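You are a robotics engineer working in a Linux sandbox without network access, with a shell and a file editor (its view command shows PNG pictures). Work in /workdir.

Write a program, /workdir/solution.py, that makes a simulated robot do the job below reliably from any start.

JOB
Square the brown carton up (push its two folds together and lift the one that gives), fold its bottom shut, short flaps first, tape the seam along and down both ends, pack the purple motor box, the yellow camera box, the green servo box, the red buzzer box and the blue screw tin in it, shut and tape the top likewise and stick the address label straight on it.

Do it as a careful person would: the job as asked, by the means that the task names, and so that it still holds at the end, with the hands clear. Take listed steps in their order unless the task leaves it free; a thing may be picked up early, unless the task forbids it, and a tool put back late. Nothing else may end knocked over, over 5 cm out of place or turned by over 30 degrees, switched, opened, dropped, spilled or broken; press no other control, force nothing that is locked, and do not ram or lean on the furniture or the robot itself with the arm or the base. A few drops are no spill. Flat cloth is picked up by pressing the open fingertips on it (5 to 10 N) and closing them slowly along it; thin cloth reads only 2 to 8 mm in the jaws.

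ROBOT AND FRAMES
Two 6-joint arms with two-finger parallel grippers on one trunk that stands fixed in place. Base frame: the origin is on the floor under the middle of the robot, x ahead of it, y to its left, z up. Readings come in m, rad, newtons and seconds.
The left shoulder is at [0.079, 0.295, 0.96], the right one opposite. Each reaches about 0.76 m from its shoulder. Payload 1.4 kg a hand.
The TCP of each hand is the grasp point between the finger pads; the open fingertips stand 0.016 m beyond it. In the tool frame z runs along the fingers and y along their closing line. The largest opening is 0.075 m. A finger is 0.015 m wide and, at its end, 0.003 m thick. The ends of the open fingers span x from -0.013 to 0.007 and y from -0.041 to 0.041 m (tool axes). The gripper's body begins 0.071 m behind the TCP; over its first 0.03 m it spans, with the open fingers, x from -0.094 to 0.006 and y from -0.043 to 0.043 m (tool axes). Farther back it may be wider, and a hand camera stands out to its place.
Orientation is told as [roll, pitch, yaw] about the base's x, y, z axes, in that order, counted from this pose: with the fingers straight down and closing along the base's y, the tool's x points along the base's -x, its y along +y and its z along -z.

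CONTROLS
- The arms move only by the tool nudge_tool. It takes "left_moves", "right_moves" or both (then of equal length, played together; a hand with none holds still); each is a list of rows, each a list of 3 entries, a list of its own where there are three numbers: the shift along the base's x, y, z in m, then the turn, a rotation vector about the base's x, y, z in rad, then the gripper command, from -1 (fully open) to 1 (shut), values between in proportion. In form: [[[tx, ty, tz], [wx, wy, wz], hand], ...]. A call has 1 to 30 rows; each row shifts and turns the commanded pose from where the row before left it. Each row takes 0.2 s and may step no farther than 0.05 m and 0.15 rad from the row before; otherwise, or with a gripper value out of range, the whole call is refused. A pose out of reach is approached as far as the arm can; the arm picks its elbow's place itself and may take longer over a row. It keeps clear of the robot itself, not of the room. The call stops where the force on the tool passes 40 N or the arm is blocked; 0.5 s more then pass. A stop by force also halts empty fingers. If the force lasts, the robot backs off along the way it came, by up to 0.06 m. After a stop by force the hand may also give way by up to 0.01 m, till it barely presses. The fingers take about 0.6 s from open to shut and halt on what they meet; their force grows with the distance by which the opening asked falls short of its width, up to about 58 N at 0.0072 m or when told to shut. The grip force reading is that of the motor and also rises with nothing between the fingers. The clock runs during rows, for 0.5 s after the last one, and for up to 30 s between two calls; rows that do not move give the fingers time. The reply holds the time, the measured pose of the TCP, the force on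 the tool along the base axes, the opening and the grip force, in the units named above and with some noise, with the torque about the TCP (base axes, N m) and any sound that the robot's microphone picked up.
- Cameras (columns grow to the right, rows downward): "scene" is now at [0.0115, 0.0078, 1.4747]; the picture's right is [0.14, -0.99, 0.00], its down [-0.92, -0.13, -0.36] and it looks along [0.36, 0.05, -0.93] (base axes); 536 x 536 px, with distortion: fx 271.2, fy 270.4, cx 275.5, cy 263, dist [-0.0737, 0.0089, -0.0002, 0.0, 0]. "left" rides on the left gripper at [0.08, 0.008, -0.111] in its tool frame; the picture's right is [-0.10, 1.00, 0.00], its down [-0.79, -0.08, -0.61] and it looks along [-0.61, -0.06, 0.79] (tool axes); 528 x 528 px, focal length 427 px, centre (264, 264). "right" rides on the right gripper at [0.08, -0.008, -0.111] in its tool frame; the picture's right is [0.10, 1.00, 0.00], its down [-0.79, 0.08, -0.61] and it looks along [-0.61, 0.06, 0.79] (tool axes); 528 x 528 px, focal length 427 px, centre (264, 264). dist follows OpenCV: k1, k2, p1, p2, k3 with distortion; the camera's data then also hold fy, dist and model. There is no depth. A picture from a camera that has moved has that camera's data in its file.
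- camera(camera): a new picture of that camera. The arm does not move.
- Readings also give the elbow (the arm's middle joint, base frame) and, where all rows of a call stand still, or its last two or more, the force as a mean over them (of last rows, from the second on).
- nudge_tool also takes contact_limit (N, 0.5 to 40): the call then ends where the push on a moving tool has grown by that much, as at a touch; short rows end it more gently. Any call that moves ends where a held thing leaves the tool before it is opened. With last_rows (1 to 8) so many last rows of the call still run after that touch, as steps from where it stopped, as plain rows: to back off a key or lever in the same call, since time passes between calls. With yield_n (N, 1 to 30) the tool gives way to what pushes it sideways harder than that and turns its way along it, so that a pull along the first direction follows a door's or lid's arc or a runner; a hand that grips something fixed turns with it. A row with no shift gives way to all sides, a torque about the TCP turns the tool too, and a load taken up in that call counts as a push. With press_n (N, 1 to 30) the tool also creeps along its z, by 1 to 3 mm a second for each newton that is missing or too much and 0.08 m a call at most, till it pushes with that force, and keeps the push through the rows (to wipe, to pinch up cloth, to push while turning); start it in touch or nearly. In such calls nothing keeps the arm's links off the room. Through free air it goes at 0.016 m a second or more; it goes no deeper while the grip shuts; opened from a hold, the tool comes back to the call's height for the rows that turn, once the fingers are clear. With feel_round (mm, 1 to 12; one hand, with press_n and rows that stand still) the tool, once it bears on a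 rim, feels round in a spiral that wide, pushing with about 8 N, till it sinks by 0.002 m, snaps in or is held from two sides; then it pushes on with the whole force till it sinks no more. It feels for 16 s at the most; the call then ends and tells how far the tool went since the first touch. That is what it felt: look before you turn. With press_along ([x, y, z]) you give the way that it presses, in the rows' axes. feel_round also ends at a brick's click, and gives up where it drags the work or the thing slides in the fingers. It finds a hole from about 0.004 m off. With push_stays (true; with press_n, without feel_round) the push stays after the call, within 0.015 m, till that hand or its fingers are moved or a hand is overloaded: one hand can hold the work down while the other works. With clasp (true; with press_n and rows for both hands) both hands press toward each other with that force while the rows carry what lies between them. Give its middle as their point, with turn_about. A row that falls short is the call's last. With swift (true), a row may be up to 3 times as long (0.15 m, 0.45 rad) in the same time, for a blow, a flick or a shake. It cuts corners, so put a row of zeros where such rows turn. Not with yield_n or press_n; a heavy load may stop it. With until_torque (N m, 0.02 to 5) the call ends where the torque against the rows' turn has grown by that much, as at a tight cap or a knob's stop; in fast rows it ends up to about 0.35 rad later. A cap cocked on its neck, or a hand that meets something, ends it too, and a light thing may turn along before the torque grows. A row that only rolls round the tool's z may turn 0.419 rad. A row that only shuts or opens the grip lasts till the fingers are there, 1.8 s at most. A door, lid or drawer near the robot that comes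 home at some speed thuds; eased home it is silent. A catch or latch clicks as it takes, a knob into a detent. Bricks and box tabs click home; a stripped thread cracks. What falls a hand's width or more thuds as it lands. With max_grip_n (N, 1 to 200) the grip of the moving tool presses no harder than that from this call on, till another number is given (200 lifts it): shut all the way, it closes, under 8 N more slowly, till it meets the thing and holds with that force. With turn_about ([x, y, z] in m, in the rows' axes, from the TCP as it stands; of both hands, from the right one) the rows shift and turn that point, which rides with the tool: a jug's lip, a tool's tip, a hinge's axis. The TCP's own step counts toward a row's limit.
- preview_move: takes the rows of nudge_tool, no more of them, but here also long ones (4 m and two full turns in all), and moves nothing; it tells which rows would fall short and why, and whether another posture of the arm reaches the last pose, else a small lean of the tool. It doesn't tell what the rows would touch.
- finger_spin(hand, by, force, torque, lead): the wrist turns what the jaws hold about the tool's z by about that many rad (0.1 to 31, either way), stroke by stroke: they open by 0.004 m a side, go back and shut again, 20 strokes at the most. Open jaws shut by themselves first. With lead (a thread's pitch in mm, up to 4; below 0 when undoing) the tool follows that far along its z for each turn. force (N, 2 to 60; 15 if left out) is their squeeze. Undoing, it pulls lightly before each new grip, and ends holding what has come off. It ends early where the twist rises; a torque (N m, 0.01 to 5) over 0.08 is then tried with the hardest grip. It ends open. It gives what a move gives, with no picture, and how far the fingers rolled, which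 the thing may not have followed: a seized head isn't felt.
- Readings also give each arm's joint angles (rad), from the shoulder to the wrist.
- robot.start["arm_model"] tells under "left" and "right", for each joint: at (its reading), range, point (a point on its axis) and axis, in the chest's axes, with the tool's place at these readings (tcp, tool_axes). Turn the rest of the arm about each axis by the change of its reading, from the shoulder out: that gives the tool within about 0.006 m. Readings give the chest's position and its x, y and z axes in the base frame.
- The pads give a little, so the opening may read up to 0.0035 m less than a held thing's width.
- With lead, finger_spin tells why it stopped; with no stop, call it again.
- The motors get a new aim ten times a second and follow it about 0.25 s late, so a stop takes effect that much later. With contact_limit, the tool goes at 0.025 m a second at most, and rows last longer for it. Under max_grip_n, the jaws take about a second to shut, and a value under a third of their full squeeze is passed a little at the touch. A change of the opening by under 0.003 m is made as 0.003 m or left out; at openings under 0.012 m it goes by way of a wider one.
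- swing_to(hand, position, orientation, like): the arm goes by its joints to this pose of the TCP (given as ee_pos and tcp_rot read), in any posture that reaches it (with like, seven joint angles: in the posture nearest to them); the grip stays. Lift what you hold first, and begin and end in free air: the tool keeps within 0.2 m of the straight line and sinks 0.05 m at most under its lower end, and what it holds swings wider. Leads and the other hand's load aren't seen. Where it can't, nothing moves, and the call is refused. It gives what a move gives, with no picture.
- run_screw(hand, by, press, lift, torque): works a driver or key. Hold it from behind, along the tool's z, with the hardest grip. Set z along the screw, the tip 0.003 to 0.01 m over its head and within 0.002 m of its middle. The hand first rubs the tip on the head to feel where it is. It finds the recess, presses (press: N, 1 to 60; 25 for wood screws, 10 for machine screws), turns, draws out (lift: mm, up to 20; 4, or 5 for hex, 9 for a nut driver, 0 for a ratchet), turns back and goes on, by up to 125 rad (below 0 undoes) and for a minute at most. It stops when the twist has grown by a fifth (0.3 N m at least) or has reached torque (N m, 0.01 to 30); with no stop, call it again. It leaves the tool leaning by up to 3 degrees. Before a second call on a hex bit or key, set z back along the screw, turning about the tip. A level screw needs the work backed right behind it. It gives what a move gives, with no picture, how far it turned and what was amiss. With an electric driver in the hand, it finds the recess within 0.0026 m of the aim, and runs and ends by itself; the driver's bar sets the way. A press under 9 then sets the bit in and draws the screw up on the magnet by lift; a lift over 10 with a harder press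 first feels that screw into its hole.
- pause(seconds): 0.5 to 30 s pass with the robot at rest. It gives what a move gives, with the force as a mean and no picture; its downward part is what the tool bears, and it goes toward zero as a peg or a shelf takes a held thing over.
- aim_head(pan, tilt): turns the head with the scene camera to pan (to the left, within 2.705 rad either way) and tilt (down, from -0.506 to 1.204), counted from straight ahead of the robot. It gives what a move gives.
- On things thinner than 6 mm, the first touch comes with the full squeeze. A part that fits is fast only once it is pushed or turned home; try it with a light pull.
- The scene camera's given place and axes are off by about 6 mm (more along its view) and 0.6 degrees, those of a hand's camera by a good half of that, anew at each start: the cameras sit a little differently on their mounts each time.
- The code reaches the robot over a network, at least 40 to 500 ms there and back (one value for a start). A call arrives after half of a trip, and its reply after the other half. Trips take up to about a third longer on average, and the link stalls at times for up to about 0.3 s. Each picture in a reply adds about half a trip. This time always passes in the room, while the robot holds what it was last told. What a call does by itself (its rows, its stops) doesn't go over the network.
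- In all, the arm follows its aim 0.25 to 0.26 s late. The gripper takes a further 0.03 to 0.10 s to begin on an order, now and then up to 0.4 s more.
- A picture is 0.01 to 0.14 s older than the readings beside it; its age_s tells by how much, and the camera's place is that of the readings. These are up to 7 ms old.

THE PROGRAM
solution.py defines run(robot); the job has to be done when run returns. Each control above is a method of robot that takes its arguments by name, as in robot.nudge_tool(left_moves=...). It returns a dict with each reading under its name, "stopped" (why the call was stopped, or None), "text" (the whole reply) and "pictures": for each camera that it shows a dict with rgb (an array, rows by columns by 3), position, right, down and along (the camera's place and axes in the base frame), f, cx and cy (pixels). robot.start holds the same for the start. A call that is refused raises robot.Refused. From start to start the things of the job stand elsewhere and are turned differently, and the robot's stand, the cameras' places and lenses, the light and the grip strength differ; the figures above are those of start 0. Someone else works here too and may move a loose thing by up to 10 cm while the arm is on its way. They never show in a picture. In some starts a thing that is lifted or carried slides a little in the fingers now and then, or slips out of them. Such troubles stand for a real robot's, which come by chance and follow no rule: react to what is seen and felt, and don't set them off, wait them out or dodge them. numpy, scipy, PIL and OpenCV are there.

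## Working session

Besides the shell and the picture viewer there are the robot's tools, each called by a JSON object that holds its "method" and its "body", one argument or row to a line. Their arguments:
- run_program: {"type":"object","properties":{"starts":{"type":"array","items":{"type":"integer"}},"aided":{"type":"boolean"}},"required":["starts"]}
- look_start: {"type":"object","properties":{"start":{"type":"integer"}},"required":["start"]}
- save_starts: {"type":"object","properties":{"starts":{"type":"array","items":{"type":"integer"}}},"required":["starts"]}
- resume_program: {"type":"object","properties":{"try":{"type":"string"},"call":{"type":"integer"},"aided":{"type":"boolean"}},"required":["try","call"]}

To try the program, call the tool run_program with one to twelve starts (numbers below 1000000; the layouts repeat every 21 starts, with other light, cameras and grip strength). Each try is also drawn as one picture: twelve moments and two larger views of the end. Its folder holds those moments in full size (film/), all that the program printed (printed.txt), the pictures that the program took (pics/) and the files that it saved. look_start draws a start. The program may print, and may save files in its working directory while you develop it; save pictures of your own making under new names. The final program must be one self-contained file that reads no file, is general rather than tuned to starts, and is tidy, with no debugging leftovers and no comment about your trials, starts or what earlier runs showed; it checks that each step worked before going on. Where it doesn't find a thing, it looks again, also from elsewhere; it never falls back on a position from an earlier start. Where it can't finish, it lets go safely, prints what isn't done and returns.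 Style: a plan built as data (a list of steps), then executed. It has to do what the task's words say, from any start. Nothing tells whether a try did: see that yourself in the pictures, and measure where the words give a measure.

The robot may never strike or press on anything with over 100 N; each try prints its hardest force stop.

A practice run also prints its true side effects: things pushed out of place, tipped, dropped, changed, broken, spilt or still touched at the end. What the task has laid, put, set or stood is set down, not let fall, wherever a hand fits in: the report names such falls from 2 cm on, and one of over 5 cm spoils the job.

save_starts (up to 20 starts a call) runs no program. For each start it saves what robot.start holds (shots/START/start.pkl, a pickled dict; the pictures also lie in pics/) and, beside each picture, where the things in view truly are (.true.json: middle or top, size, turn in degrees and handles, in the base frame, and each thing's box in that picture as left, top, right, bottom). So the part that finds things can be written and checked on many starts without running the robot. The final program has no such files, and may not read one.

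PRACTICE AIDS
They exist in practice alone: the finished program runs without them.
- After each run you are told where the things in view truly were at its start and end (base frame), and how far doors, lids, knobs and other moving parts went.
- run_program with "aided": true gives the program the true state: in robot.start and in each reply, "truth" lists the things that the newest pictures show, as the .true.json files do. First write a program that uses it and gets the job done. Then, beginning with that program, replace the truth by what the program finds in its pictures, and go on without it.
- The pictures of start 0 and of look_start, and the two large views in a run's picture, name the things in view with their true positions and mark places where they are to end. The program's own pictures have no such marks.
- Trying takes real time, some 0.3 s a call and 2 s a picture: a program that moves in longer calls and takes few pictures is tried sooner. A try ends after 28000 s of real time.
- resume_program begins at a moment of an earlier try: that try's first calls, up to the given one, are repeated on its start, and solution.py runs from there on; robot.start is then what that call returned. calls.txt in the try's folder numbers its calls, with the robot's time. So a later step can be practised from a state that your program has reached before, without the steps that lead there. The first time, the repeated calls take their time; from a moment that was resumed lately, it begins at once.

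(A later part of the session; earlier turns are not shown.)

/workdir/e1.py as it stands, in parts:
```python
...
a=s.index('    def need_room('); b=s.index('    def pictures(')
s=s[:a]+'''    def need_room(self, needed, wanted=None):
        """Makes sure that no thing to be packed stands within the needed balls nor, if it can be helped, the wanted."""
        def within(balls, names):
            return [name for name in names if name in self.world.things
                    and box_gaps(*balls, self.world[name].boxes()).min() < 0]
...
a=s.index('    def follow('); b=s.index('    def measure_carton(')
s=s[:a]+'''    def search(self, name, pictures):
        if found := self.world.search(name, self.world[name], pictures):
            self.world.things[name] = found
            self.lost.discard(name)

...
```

```bash
cd /workdir && cat src/k_taping.py
```

```text
# ---------------------------------------------------------------------------------------------------------------------
# The tape gun
# ---------------------------------------------------------------------------------------------------------------------

# The gun is moved about with the hand's camera towards its handle's end, but taping needs the camera towards the
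# nose. The wrist can only take it that way once it has been laid down crosswise.
Grip = namedtuple('Grip', 'spot axes')                  # the TCP and the tool's axes in the gun's frame
GUN_WEIGHT, GUN_MIDDLE = 5.0, vec(0.02, 0, 0)
GUN_DROOP = vec(0.02, 0.0067, 0.0148, 0.461, 0.491, 0.762), vec(0.002, 0.008, 0.047)
GRIP_GIVE = 1 / 33                                      # rad per N m that the gun turns in the jaws
HANDLE = 0.0217


def gun_grip(camera_side, pitch=20):
    return Grip(vec(-0.06, -0.017, -0.003), tool(leaning(X, pitch), camera_side * X))


CARRYING_GRIPS = [gun_grip(-1, pitch) for pitch in (20, 30, 10)]
TAPING_GRIPS = [gun_grip(1, pitch) for pitch in (20, 15)]
ODD_GRIPS = [gun_grip(side, pitch) for pitch in (0, 35, -12) for side in (1, -1)]


def hand_on_gun(p, R, grip):
    return p + apply(R, grip.spot), R @ grip.axes


def hold_gun(cell, grip):
    cell.grip = grip
    cell.load['right'] = np.c_[(GUN_BALLS[:, :3] - grip.spot) @ grip.axes, GUN_BALLS[:, 3]]
    cell.rig.arms['right'].payload = GUN_WEIGHT, (GUN_MIDDLE - grip.spot) @ grip.axes
    cell.rig.renew_aim('right')


def drop_gun(cell, gun):
    cell.grip, cell.load['right'], cell.world.things[GUN] = None, NO_LOAD, gun
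    cell.rig.arms['right'].payload = 0.0, np.zeros(3)
    cell.rig.renew_aim('right')


def held_gun(cell):
    """The pose of the gun in the hand."""
    (p, R), grip = cell.rig.pose('right'), cell.grip
    return at(p, R @ grip.axes.T, grip.spot)


def check_gun(cell):
    if cell.rig.opening('right') < HANDLE / 2:
        p, R = held_gun(cell)
        drop_gun(cell, Gun(level(p, bearing(R[:, 0]))))
        cell.lost.add(GUN)
        raise Trouble('the tape gun slipped out of the fingers')


def measure_grip(cell, *cameras):
    """Finds how the gun sits in the jaws."""
    check_gun(cell)
    (p, R), grip, screens = cell.rig.pose('right'), cell.grip, cell.world.screens()
    pictures = [cell.rig.picture(camera) for camera in cameras]

    def changed(values):
        return Grip(grip.spot + values[:3], spin(values[3:]) @ grip.axes)

    def stage(values):
        return gun_solids(*at(p, R @ changed(values).axes.T, changed(values).spot)) + screens, pictures

    result = fit(stage, np.zeros(6), vec(0.006, 0.002, 0.006, 0.03, 0.09, 0.02), (1, 0.5, 0.2), (3, 2, 1.2))
    if result.match > 0.7 * GOOD_MATCH:
        hold_gun(cell, changed(result.values))


def gun_command(cell, pose, force=np.zeros(3)):
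    """The command under which the hand with the gun rests at a pose while the roller is pushed with a force."""
    arm, grip = cell.rig.arms['right'], cell.grip
    q = arm.joints(*pose)
    require(np.isfinite(q).all(), 'a pose is out of reach')
    droop = GUN_DROOP[0] * arm.torques(q, GUN_DROOP[1] @ grip.axes, -Z)
    return arm.pose(q - droop - JOINT_GIVE * arm.torques(q, (ROLLER - grip.spot) @ grip.axes, force))


def gun_ways(gun, grip, heights):
    p, R = hand_on_gun(*gun.pose(), grip)
    return p + times(heights, Z), np.broadcast_to(R, (len(heights), 3, 3))


def plan_gun_grip(cell, grips):
    ways = [gun_ways(cell.world[GUN], grip, vec(0.07, 0.035, 0)) for grip in grips]
    return cell.choose('right', [*map(np.array, zip(*ways))], 0.05, 0.02 * np.arange(len(grips)), (GUN, BENCH))


def take_gun(cell, grips, rest=None):
    """Takes the gun by its handle, with the best of some grips. It is to be laid down at rest, or where it was."""
    cell.look(GUN)
    rig, servo, choice = cell.rig, Servo(cell.rig), best_of(plan_gun_grip(cell, grips))
    cell.travel('right', choice.way[0], 0.05)
    way = cell.confirm(GUN, choice.way, 'right', 'scene')
    servo.follow('right', [way[1], way[2], way[2]], 0.02)
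    if abs(rig.jaws('right', 0, max_grip_n=200) - HANDLE) > 0.005:
        rig.jaws('right', 0.05)
        rig.move({'right': way[0]})
        raise Trouble('the fingers missed the tape gun')
    gun = cell.world.things.pop(GUN)
    cell.gun_home, cell.gun_rest = cell.gun_home or gun, rest or gun
    hold_gun(cell, grips[choice.index])
    rig.move({'right': shifted(way[2], 0.1 * Z)}, 0.02, hold=1)
    measure_grip(cell, 'right', 'scene')


def lay_gun(cell):
    rig, servo, gun = cell.rig, Servo(cell.rig), cell.gun_rest
    way = [gun_command(cell, pose) for pose in zip(*gun_ways(gun, cell.grip, vec(0.09, 0.03, 0.003)))]
    try:
        cell.travel('right', way[0])
    finally:
        check_gun(cell)
    measure_grip(cell, 'right', 'scene')
    way = list(zip(*gun_ways(gun, cell.grip, vec(0.04, 0.015, 0.001))))
    for pose in way:
        rig.move({'right': gun_command(cell, shifted(pose, servo.lead['right']))}, 0.012, hold=1)
        servo.lead['right'] -= 0.8 * (rig.pose('right')[0] - pose[0])
    rig.jaws('right', 0.05)
    drop_gun(cell, gun)
    rig.go({'right': shifted(way[-1], 0.08 * Z)}, step=0.025)


def crosswise_place(cell, home):
    """A place near its home where the gun can lie crosswise, in reach of both grips and out of the work's way."""
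    world, arm = cell.world, cell.rig.arms['right']
    x, y, yaw = grid(np.arange(0.36, 0.62, 0.02), np.arange(-0.42, -0.24, 0.015), range(55, 111, 6))
    R = yawed(yaw)
    p = np.stack([x, y, 0 * x + TABLE + Gun.height], -1) - R @ ROLL
    margin = np.min([arm.reach(shifted(hand_on_gun(p, R, gun_grip(side)), z * Z)) for side in (1, -1) for z in (0, 0.1)], 0)
    support = np.minimum(world[BENCH].room(p + R @ ROLL) - 0.06, world[BENCH].room(p + R @ ROLLER) - 0.01)
    centres = p[:, None] + GUN_BALLS[:, :3] @ np.swapaxes(R, 1, 2)
    middle = level(work_spot(cell, TAPING_SPOT), p[0, 2])
    cost = (3 * np.maximum(0.25 - margin, 0) + 9 * (margin < 0.06) + 9 * (support < 0)
            + 8 * np.maximum(0.2 - norm(centres - middle).min(1), 0) + 0.2 * norm(p - home.pose()[0]))
    for side in (1, -1):
        hands = arm.joints(*hand_on_gun(p, R, gun_grip(side))), cell.hand('right', 0.05)
        cost += 9 * ~(arm.gaps(*hands, world.boxes(BENCH, GUN, CARTON, *cell.items())).min(1) > 0.012)
    for name in set(world.things) - {BENCH, GUN, CARTON}:
        gap = box_gaps(centres, GUN_BALLS[:, 3], world[name].boxes()).min(1)
        cost += (gap < 0.008) * (0.5 if name in cell.items() else 9) + 4 * np.clip(0.04 - gap, 0, 0.04)
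    require(cost.min() < 9, 'there is no place to lay the tape gun crosswise')
    return Gun(level(p[cost.argmin()], yaw[cost.argmin()]))


def lay_gun_crosswise(cell, grips=TAPING_GRIPS):
    """Lays the gun crosswise, unless it can be taken with one of some grips as it lies."""
    cell.look(GUN)
    if not plan_gun_grip(cell, grips).way:
        cell.gun_rest = crosswise_place(cell, cell.gun_home or cell.world[GUN])
        cell.need_room(cell.gun_rest.balls(0.015))
        usual = CARRYING_GRIPS + TAPING_GRIPS
        take_gun(cell, usual if plan_gun_grip(cell, usual).way else ODD_GRIPS, cell.gun_rest)
        lay_gun(cell)


def put_gun_back(cell):
    home = cell.gun_home
    for attempt in range(4):
        cell.look(GUN)
        error = cell.world[GUN].place - home.place
        if norm(error[:2]) < 0.025 and abs(wrap(error[2])) < 12:
            return
        require(attempt < 3, 'the tape gun does not get back to its place')
        cell.need_room(home.balls(0.01))
        lay_gun_crosswise(cell, CARRYING_GRIPS)
        take_gun(cell, CARRYING_GRIPS, home)
        lay_gun(cell)


class Roller:
    """Guides the gun's roller in the middle plane of the carton and follows the faces that it feels. A point of its
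    path is (s, z, tilt): along the seam towards the robot and up from the carton's middle, and the handle's slope."""

    def __init__(self, cell):
        self.cell, self.lead = cell, np.zeros(3)
        self.middle, self.along = cell.carton.pose()[0], cell.carton.side(-X)[2]

    def axes(self, tilt):
        nose, back = -cos(tilt) * self.along - sin(tilt) * Z, cos(tilt) * Z - sin(tilt) * self.along
        return np.array([nose, back, np.cross(nose, back)]).T

    def pose(self, s, z, tilt, shift=0.0):
        point, R = self.middle + s * self.along + z * Z + shift, self.axes(tilt)
        return hand_on_gun(point - R @ ROLLER, R, self.cell.grip)

    def give(self, tilt, force):
        """How far the roller yields to a force as the gun turns in the jaws."""
        R = self.axes(tilt)
        lever = R @ (ROLLER - self.cell.grip.spot)
        return np.cross(R[:, 2], lever) * (R[:, 2] @ np.cross(lever, force)) * GRIP_GIVE

    def felt(self, normal):
        """The force on the roller, from how far the joints trail their command."""
        rig, grip, arm = self.cell.rig, self.cell.grip, self.cell.rig.arms['right']
        q, trust = rig.joints('right'), 1 / vec(2, 4, 4, 10, 10, 10)
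        trail = q - arm.joints(*rig.aim['right']) - GUN_DROOP[0] * arm.torques(q, GUN_DROOP[1] @ grip.axes, -Z)
        per_newton = JOINT_GIVE * arm.torques(q, (ROLLER - grip.spot) @ grip.axes, normal) * trust
        return per_newton @ (trail * trust) / (per_newton @ per_newton)

    def go(self, s, z, tilt, face=0, force=0.0, left=None):
        """Moves to a point, pressing on a face: -90 is the far wall, 0 the top and 90 the near wall."""
        cell, normal = self.cell, self.along * sin(face) + Z * cos(face)
        pose = self.pose(s, z, tilt, self.lead - self.give(tilt, normal * force))
        try:
            cell.rig.go({'right': gun_command(cell, pose, normal * force), **({'left': left} if left else {})},
                        step=0.008, turn=0.05)
        finally:
            check_gun(cell)
        p, R = held_gun(cell)
        miss = p + R @ ROLLER - (self.middle + s * self.along + z * Z)
        miss += self.give(tilt, normal * self.felt(normal)) if force else 0
        depth = normal * (normal @ miss) * (force > 0)
        self.lead = np.clip(self.lead - 0.6 * (miss - depth), -0.015, 0.015)
        if force >= 3:
            self.middle = self.middle + 0.7 * depth
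            require(norm(miss) < 0.018, 'the roller has lost the carton')

    def round_edge(self, s, faces, tilt):
        for face in faces:
            self.go(s + 0.0135 * sin(face), 0.047 + 0.0135 * cos(face), tilt)

    def sweep(self, points, padding=0.0):
        """The balls of the right arm and the gun at some points of the path."""
        arm = self.cell.rig.arms['right']
        q = np.array([arm.joints(*self.pose(*point)) for point in points])
        require(arm.margin(q).min() > 0, 'the tape gun cannot reach the whole seam')
        return joined(arm.balls(q, np.vstack([hand_balls(HANDLE) + vec(0, 0, 0, padding), self.cell.load['right']])))


LEG = 0.006                                             # the roller's height on the walls at the ends of the tape
FAR_WALL = [(-0.147, 0.015, 78), (-0.124, LEG, 78), (-0.103, 0.06, 76)]
NEAR_WALL = [(0.1, 0.058, 42), (0.124, 0.047, 40), (0.124, LEG, 38), (0.13, LEG, 62), (0.165, LEG, 62)]
ROLLING = 4.5                                           # the force on the roller under which the tape sticks


def plan_flap_hold(cell, roller):
    """Waypoints for the left jaws to press both long flaps down, astride the seam and closing as the flaps do."""
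    s, pitch = options((0.03, 0.045, 0.06), (30, 20, 40))
    heights, widths = vec(115, 100, 87, 78, 69, 58, 50, 47) / 1000, vec(72, 72, 72, 60, 49, 41.5, 37.5, 36) / 1000
    poses = at(roller.middle + times(s, roller.along) + times(heights, Z),
               tool(leaning(-roller.along, pitch), roller.along), vec(0.003, 0, 0.016))
    choice = best_of(cell.choose('left', poses, widths[0], 3 * s + 0.005 * np.abs(pitch - 30), (CARTON,),
                                 other=roller.sweep(FAR_WALL)))
    return [pose + (width,) for pose, width in zip(choice.way, widths)]


def plan_top_hold(cell, roller):
    """Waypoints for the left fingertips to press on the top, clear of the gun at the near wall."""
    arm, left = cell.rig.arms['left'], np.cross(roller.along, Z)
    s, pitch, swing, roll = options((-0.05, -0.03), range(10, 51, 10), range(-100, 1, 20), range(0, 360, 30))
    R = tool(leaning(yawed(swing) @ -roller.along, pitch), yawed(roll) @ roller.along)
    poses = at(roller.middle + times(s, roller.along) + 0.035 * left + times(HALF[2] + vec(0.03, 0.008, 0), Z), R, 0.018 * Z)
    points, axes, p, _ = arm.chain(arm.joints(poses[0][:, -1], R[:, 0]))
    twist = np.nan_to_num(norm((np.cross(p[:, None] - points, Z) * axes).sum(-1)[:, 3:]))
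    top = Box(roller.middle, yawed(bearing(roller.along)), HALF - 0.014 * Z)
    return best_of(cell.choose('left', poses, 0, 1.5 * twist, (CARTON,), [top], roller.sweep(NEAR_WALL, 0.035))).way


def steady(cell, pose, force):
    """The command under which the left fingertips press on the carton with a force."""
    return cell.rig.arms['left'].pressing(pose, force, 0.018 * Z)


def hold_flaps(cell, roller, hold):
    """Presses the long flaps shut and measures where the carton stands then. Returns the hand's pose."""
    rig, servo = cell.rig, Servo(cell.rig)
    for pose in hold[:-1]:
        servo.go({'left': pose})
    down = shifted(hold[-1], level(servo.lead['left']))
    rig.go({'left': steady(cell, down, 16 * Z)}, step=0.005, turn=0.03, hold=2)
    cell.expect_flap_pair(90)
    cell.measure_carton(cell.pictures('scene', 'left', 'right'), 0.5)
    roller.middle = cell.carton.pose()[0]
    require(abs((rig.place_of('left') - roller.middle) @ np.cross(roller.along, Z)) < 0.009, 'a finger missed its flap')
    return down


def tape_far_wall(cell, roller, down):
    """Rolls up the far wall until the tape is heard to come off the roll."""
    for force in ROLLING, ROLLING + 1.5:
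        cell.rig.sounds.clear()
        roller.go(-0.135, LEG, 78)
        roller.go(-0.128, LEG, 78)
        roller.go(-0.124, LEG, 78, -90, 1)
        roller.go(-0.124, LEG, 78, -90, force, steady(cell, down, 16 * Z + (force - 1) * roller.along))
        for z in (0.016, 0.026, 0.036, 0.04):
            roller.go(-0.124, z, 78, -90, force)
        roller.go(-0.126, 0.04, 78, left=steady(cell, down, 10 * Z))
        if any('rip' in sound for sound in cell.rig.sounds):
            return
    raise Trouble('the tape does not stick to the far wall')


def tape_top(cell, roller, down):
    """Rolls over the edge and along the seam. The left hand makes way once the tape holds the flaps."""
    roller.round_edge(-HALF[0], (-90, -45, 0), 77)
    roller.go(-0.103, 0.059, 76)
    for s, force in ((-0.103, 2), (-0.103, ROLLING), (-0.095, ROLLING)):
        roller.go(s, 0.057, 76, 0, force)
    cell.rig.go({'left': down}, step=0.008)
    aside = 0.025 * Z + 0.11 * np.cross(roller.along, Z) + 0.04 * roller.along
    cell.rig.go({'left': [shifted(down, 0.02 * Z), shifted(down[:2], aside) + (0,)]}, step=0.02)
    for s in (-0.07, -0.04, -0.01, 0.02, 0.05, 0.08, 0.092):
        roller.go(s, 0.057, np.interp(s, (-0.1, 0.1), (74, 43)), 0, ROLLING)


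def tape_near_wall(cell, roller):
    """Rolls down the near wall, with the left hand on the top, and tilts the blade into the tape."""
    rig, servo, along = cell.rig, Servo(cell.rig), roller.along
    over, close, down = plan_top_hold(cell, roller)
    cell.travel('left', over, 0)
    servo.go({'left': close})
    down = shifted(down, level(servo.lead['left']))
    rig.go({'left': down}, step=0.01)
    rig.go({'left': steady(cell, down, 18 * Z)}, step=0.005, turn=0.03, hold=2)
    roller.go(0.103, 0.057, 41, 0, ROLLING)
    roller.go(0.103, 0.06, 41)
    roller.round_edge(HALF[0], (0, 45, 90), 38)
    roller.go(0.127, 0.037, 38)
    roller.go(0.124, 0.037, 38, 90, 1.5)
    roller.go(0.124, 0.037, 38, 90, ROLLING, steady(cell, down, 18 * Z - 3 * along))
    for z in (0.026, 0.016, LEG):
        roller.go(0.124, z, 38, 90, ROLLING)
    for s, tilt in ((0.124, 46), (0.125, 54), (0.13, 62)):
        roller.go(s, LEG, tilt, 90, 2.9)
    rig.go({'right': shifted(rig.aim['right'], 0.04 * along), 'left': steady(cell, down, 10 * Z)}, step=0.01)
    rig.go({'left': [down, over]}, step=0.01)


def run_tape(cell):
    """Rolls the tape up the far wall, along the seam and down the near wall, and cuts it there."""
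    rig, roller, ajar = cell.rig, Roller(cell), cell.carton.flaps.copy()
    hold = plan_flap_hold(cell, roller)
    cell.travel('right', gun_command(cell, roller.pose(*FAR_WALL[0])))
    roller.go(-0.142, LEG, 78)
    measure_grip(cell, 'right', 'scene')
    hold = cell.confirm(CARTON, hold, 'scene')
    cell.travel('left', hold[0])
    try:
        down = hold_flaps(cell, roller, hold)
        tape_far_wall(cell, roller, down)
    except Trouble:
        rig.move({'right': shifted(rig.aim['right'], -0.015 * roller.along)}, 0.008)
        rig.move({'left': [pose[:2] for pose in hold[::-1]]}, 0.01)
        cell.expect(CARTON, flaps=ajar)
        raise
    tape_top(cell, roller, down)
    tape_near_wall(cell, roller)


def tape_seam(cell):
    for attempt in range(3):
        cell.look(CARTON)
        if min(cell.carton.tape_shares(cell.see_carton(0.5, 0, 6))) > 0.7:
            cell.carton.flaps[1] = 90
            return
        require(attempt < 2, 'the tape does not cover the seam and its ends')
        if cell.see_flap_pair().min() < AJAR:
            slide_to(cell, TAPING_SPOT, 3)
            fold_long_flaps(cell)
        lay_gun_crosswise(cell)
        take_gun(cell, TAPING_GRIPS)
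        run_tape(cell)
        cell.park('left')
        lay_gun(cell)
```

```bash
cd /workdir; sed -n 80,140p dry.py; awk 'length>120{print FILENAME": "FNR": "$0}' src/*.py
```

```text
def ch(s,hand,poses,width,cost=0.0,skip=(),extra=(),other=None,room=0.012):
    global WHY
    r=_ch(s,hand,poses,width,cost,skip,extra,other,room)
    if not r.way:
        arm=s.rig.arms[hand]; p,R=poses[0],np.broadcast_to(poses[1],poses[0].shape+(3,)); q=arm.joints(p,R); M=arm.margin(q); m=M.min(1); ok=m>0.03; i=m.argmax()
        WHY=f'{hand} m{m.max():.2f}@{M[i].argmin()}/{M.shape[1]} q{q[i,M[i].argmin()].round(2)} n{ok.sum()}/{len(ok)}'
        if ok.any():
            names=['plate','trunk']+[n for n,t in s.world.things.items() if n not in tuple(skip)+tuple(SIZES) for b in t.boxes()]+['neigh']+['extra']*len(extra)+['arm']
            G=arm.gaps(q[ok],hand_balls(s.rig.width[hand] if width is None else width),s.world.boxes(*skip,*SIZES)+list(extra),other); i=G.min((1,2)).argmax(); w,k=np.unravel_index(G[i].argmin(),G[i].shape); WHY+=f' gap {G[i].min():.3f} {names[k]}@{w}'
    return r
Cell.choose=ch
_bo=dv.best_of
def bo(*C):
    b=max(C,key=lambda c:c.score); f=sys._getframe(1).f_code.co_name
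    if not b.way: raise Trouble('no pose in '+f+' '+WHY)
    b=_bo(*C); m=Arm(b.hand).reach((np.array([w[0] for w in b.way]),np.array([w[1] for w in b.way]))).min()
    if m<0.1 or V: LOG.append(f'{f}:{b.hand[0]} m{m:.2f}'+(f' s{b.score:.2f}' if V else ''))
    return b
dv.best_of=bo
class Stop(Exception): pass
def _raise(c): raise Stop()
def dry(s,first=1,last=99):
    global LOG
    TAPED[0]=0; r=Dry(); c=Cell(r); r.cell=c; c.world=layout(s); c.padding=0; ims=[]; out=[]; t0=time.time()
    for i,st in enumerate(PLAN):
        if i<first or i>last: continue
        LOG=[]; r.low=9; _in[0]=False; why=None
        try: why=carry_out(c,st)
        except Stop as e:
            why='@'+'/'.join(f.name+':'+str(f.lineno) for f in traceback.extract_tb(e.__context__.__traceback__)[1:5])
        if LOG or why or r.low<0: out.append(f"[{i}] "+', '.join(LOG)+(f' LOW {r.low:.2f}' if r.low<0 else '')+(' FAIL '+why if why else ''))
        if i in(1,5,8,11,22) or why: ims.append(topview(c.world,f'{s}:{i}'))
        if why: break
    print(s,f'{r.t:.0f}s/{time.time()-t0:.0f}s',' '.join(out),flush=True); return ims,c
if __name__=='__main__':
    dv.print=lambda *a:LOG.append('<'+str(a[0]).split(': ',1)[-1]+'>'); dv.let_go_safely=_raise; A=[int(a) for a in sys.argv[1:]] or range(21); V=len(A)==1; ims=[]
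    for s in A: I=dry(s,1,int(os.environ.get('LAST',99)))[0]; ims+=PICS*V+I if V else I[-1:]
    sheet(ims,4)
src/d_pictures.py: 161:         self.pixels, self.normals, self.colours, self.outer = pixels[shown], normals[shown], colours[shown], outer[shown]
src/e_things.py: 205:         shade = sample(picture.image, picture.project(p + np.stack([x + LENGTH / 2 - WIDTH, y, 0 * x + 0.006], -1) @ R.T))
src/g_cell.py: 184:             self.world.things[CARTON], self.outcomes = self.world.likeliest(self.outcomes or [self.carton], pictures), []
src/g_cell.py: 273:     in_view = (np.abs(x) < 0.55 * depth) & (y > -0.55 * depth) & (y < np.where(np.abs(x) < 0.18 * depth, 0.2, -0.15) * depth)
src/h_opening.py: 47:     """Waypoints for the right fingertips: high and low over the table, beside the fold that gives, and along its arc."""
src/h_opening.py: 300:     cost = (0.004 * (np.abs(yaw - 90) + np.abs(yaw - carton.place[2])) + 2 * np.abs(aside) + 0.01 * (65 - first) + nearer
src/j_packing.py: 24:     return [(*options(item.place[2] + vec(*turns), pitches, vec(0, 1, -1)[:1 + 2 * awkward] * (depth / 2 - 0.011)), width)
src/j_packing.py: 169:         shown = points[sample(picture.likeness(item.colour) * picture.clear, picture.project(points)[:, None])[:, 0] > 0.5]
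src/k_taping.py: 132:     margin = np.min([arm.reach(shifted(hand_on_gun(p, R, gun_grip(side)), z * Z)) for side in (1, -1) for z in (0, 0.1)], 0)
src/k_taping.py: 255:     poses = at(roller.middle + times(s, roller.along) + 0.035 * left + times(HALF[2] + vec(0.03, 0.008, 0), Z), R, 0.018 * Z)
src/l_label.py: 42:     *grips, side = options(*(np.reshape(grip, (3, 1)) if grip else ((20, 28, 36), range(-60, 61, 15), (-1, 1))), (1, -1))
src/l_label.py: 47:     cost += fouling(whole, laying, balls[balls[:, 2] < -0.05], 0) + (0 if grip else fouling(whole, taking, balls, 0.012))
src/l_label.py: 53:     dabs = plan_dabs(cell, 'right', points, ahead, range(0, 360, 30), arm.balls(arm.joints(*laying[7]), hand_balls(0.014)))
```

```bash
cd /workdir; ls start0/pics
```

```text
000_left.json
000_left.png
000_right.json
000_right.png
000_scene.json
000_scene.png
```

View /workdir/start0/pics/000_scene.png

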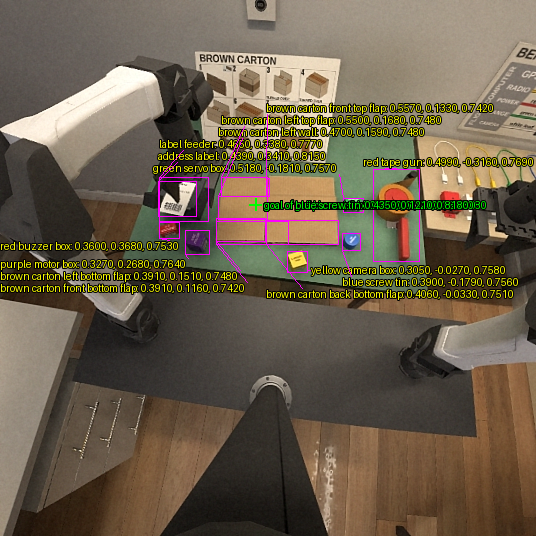

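```bash
cd /workdir && ls runs/053*/pics | head -30; python - <<'E'
import glob,cv2,numpy as np
best=[]
for f in glob.glob('runs/05[0-4]*/pics/*.png')+glob.glob('runs/00*/pics/*.png'):
    if 'scene' in f: continue
    im=cv2.imread(f); h=cv2.cvtColor(im,cv2.COLOR_BGR2HSV)
    best.append((((h[...,1]<50)&(h[...,2]>190)).mean(),f))
best.sort(reverse=True); print(best[:6])
ims=[cv2.imread(f) for _,f in best[:4]]
cv2.imwrite('v/a.png',np.vstack([np.hstack(ims[:2]),np.hstack(ims[2:4])]))
E
```

```text
000_left.json
000_left.png
000_right.json
000_right.png
000_scene.json
000_scene.png
004_scene.json
004_scene.png
007_left.json
007_left.png
011_left.json
011_left.png
015_left.json
015_left.png
019_left.json
019_left.png
021_left.json
021_left.png
023_left.json
023_left.png
027_left.json
027_left.png
032_left.json
032_left.png
036_left.json
036_left.png
039_left.json
039_left.png
042_left.json
042_left.png
[(np.float64(0.37348987029384756), 'runs/003_start0/pics/032_left.png'), (np.float64(0.3501492194674013), 'runs/003_start0/pics/034_left.png'), (np.float64(0.20473915289256198), 'runs/003_start0/pics/037_left.png'), (np.float64(0.15040676652892562), 'runs/053_start4/pics/107_left.png'), (np.float64(0.1380997474747475), 'runs/053_start4/pics/011_left.png'), (np.float64(0.1301078971533517), 'runs/053_start4/pics/248_right.png')]
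```

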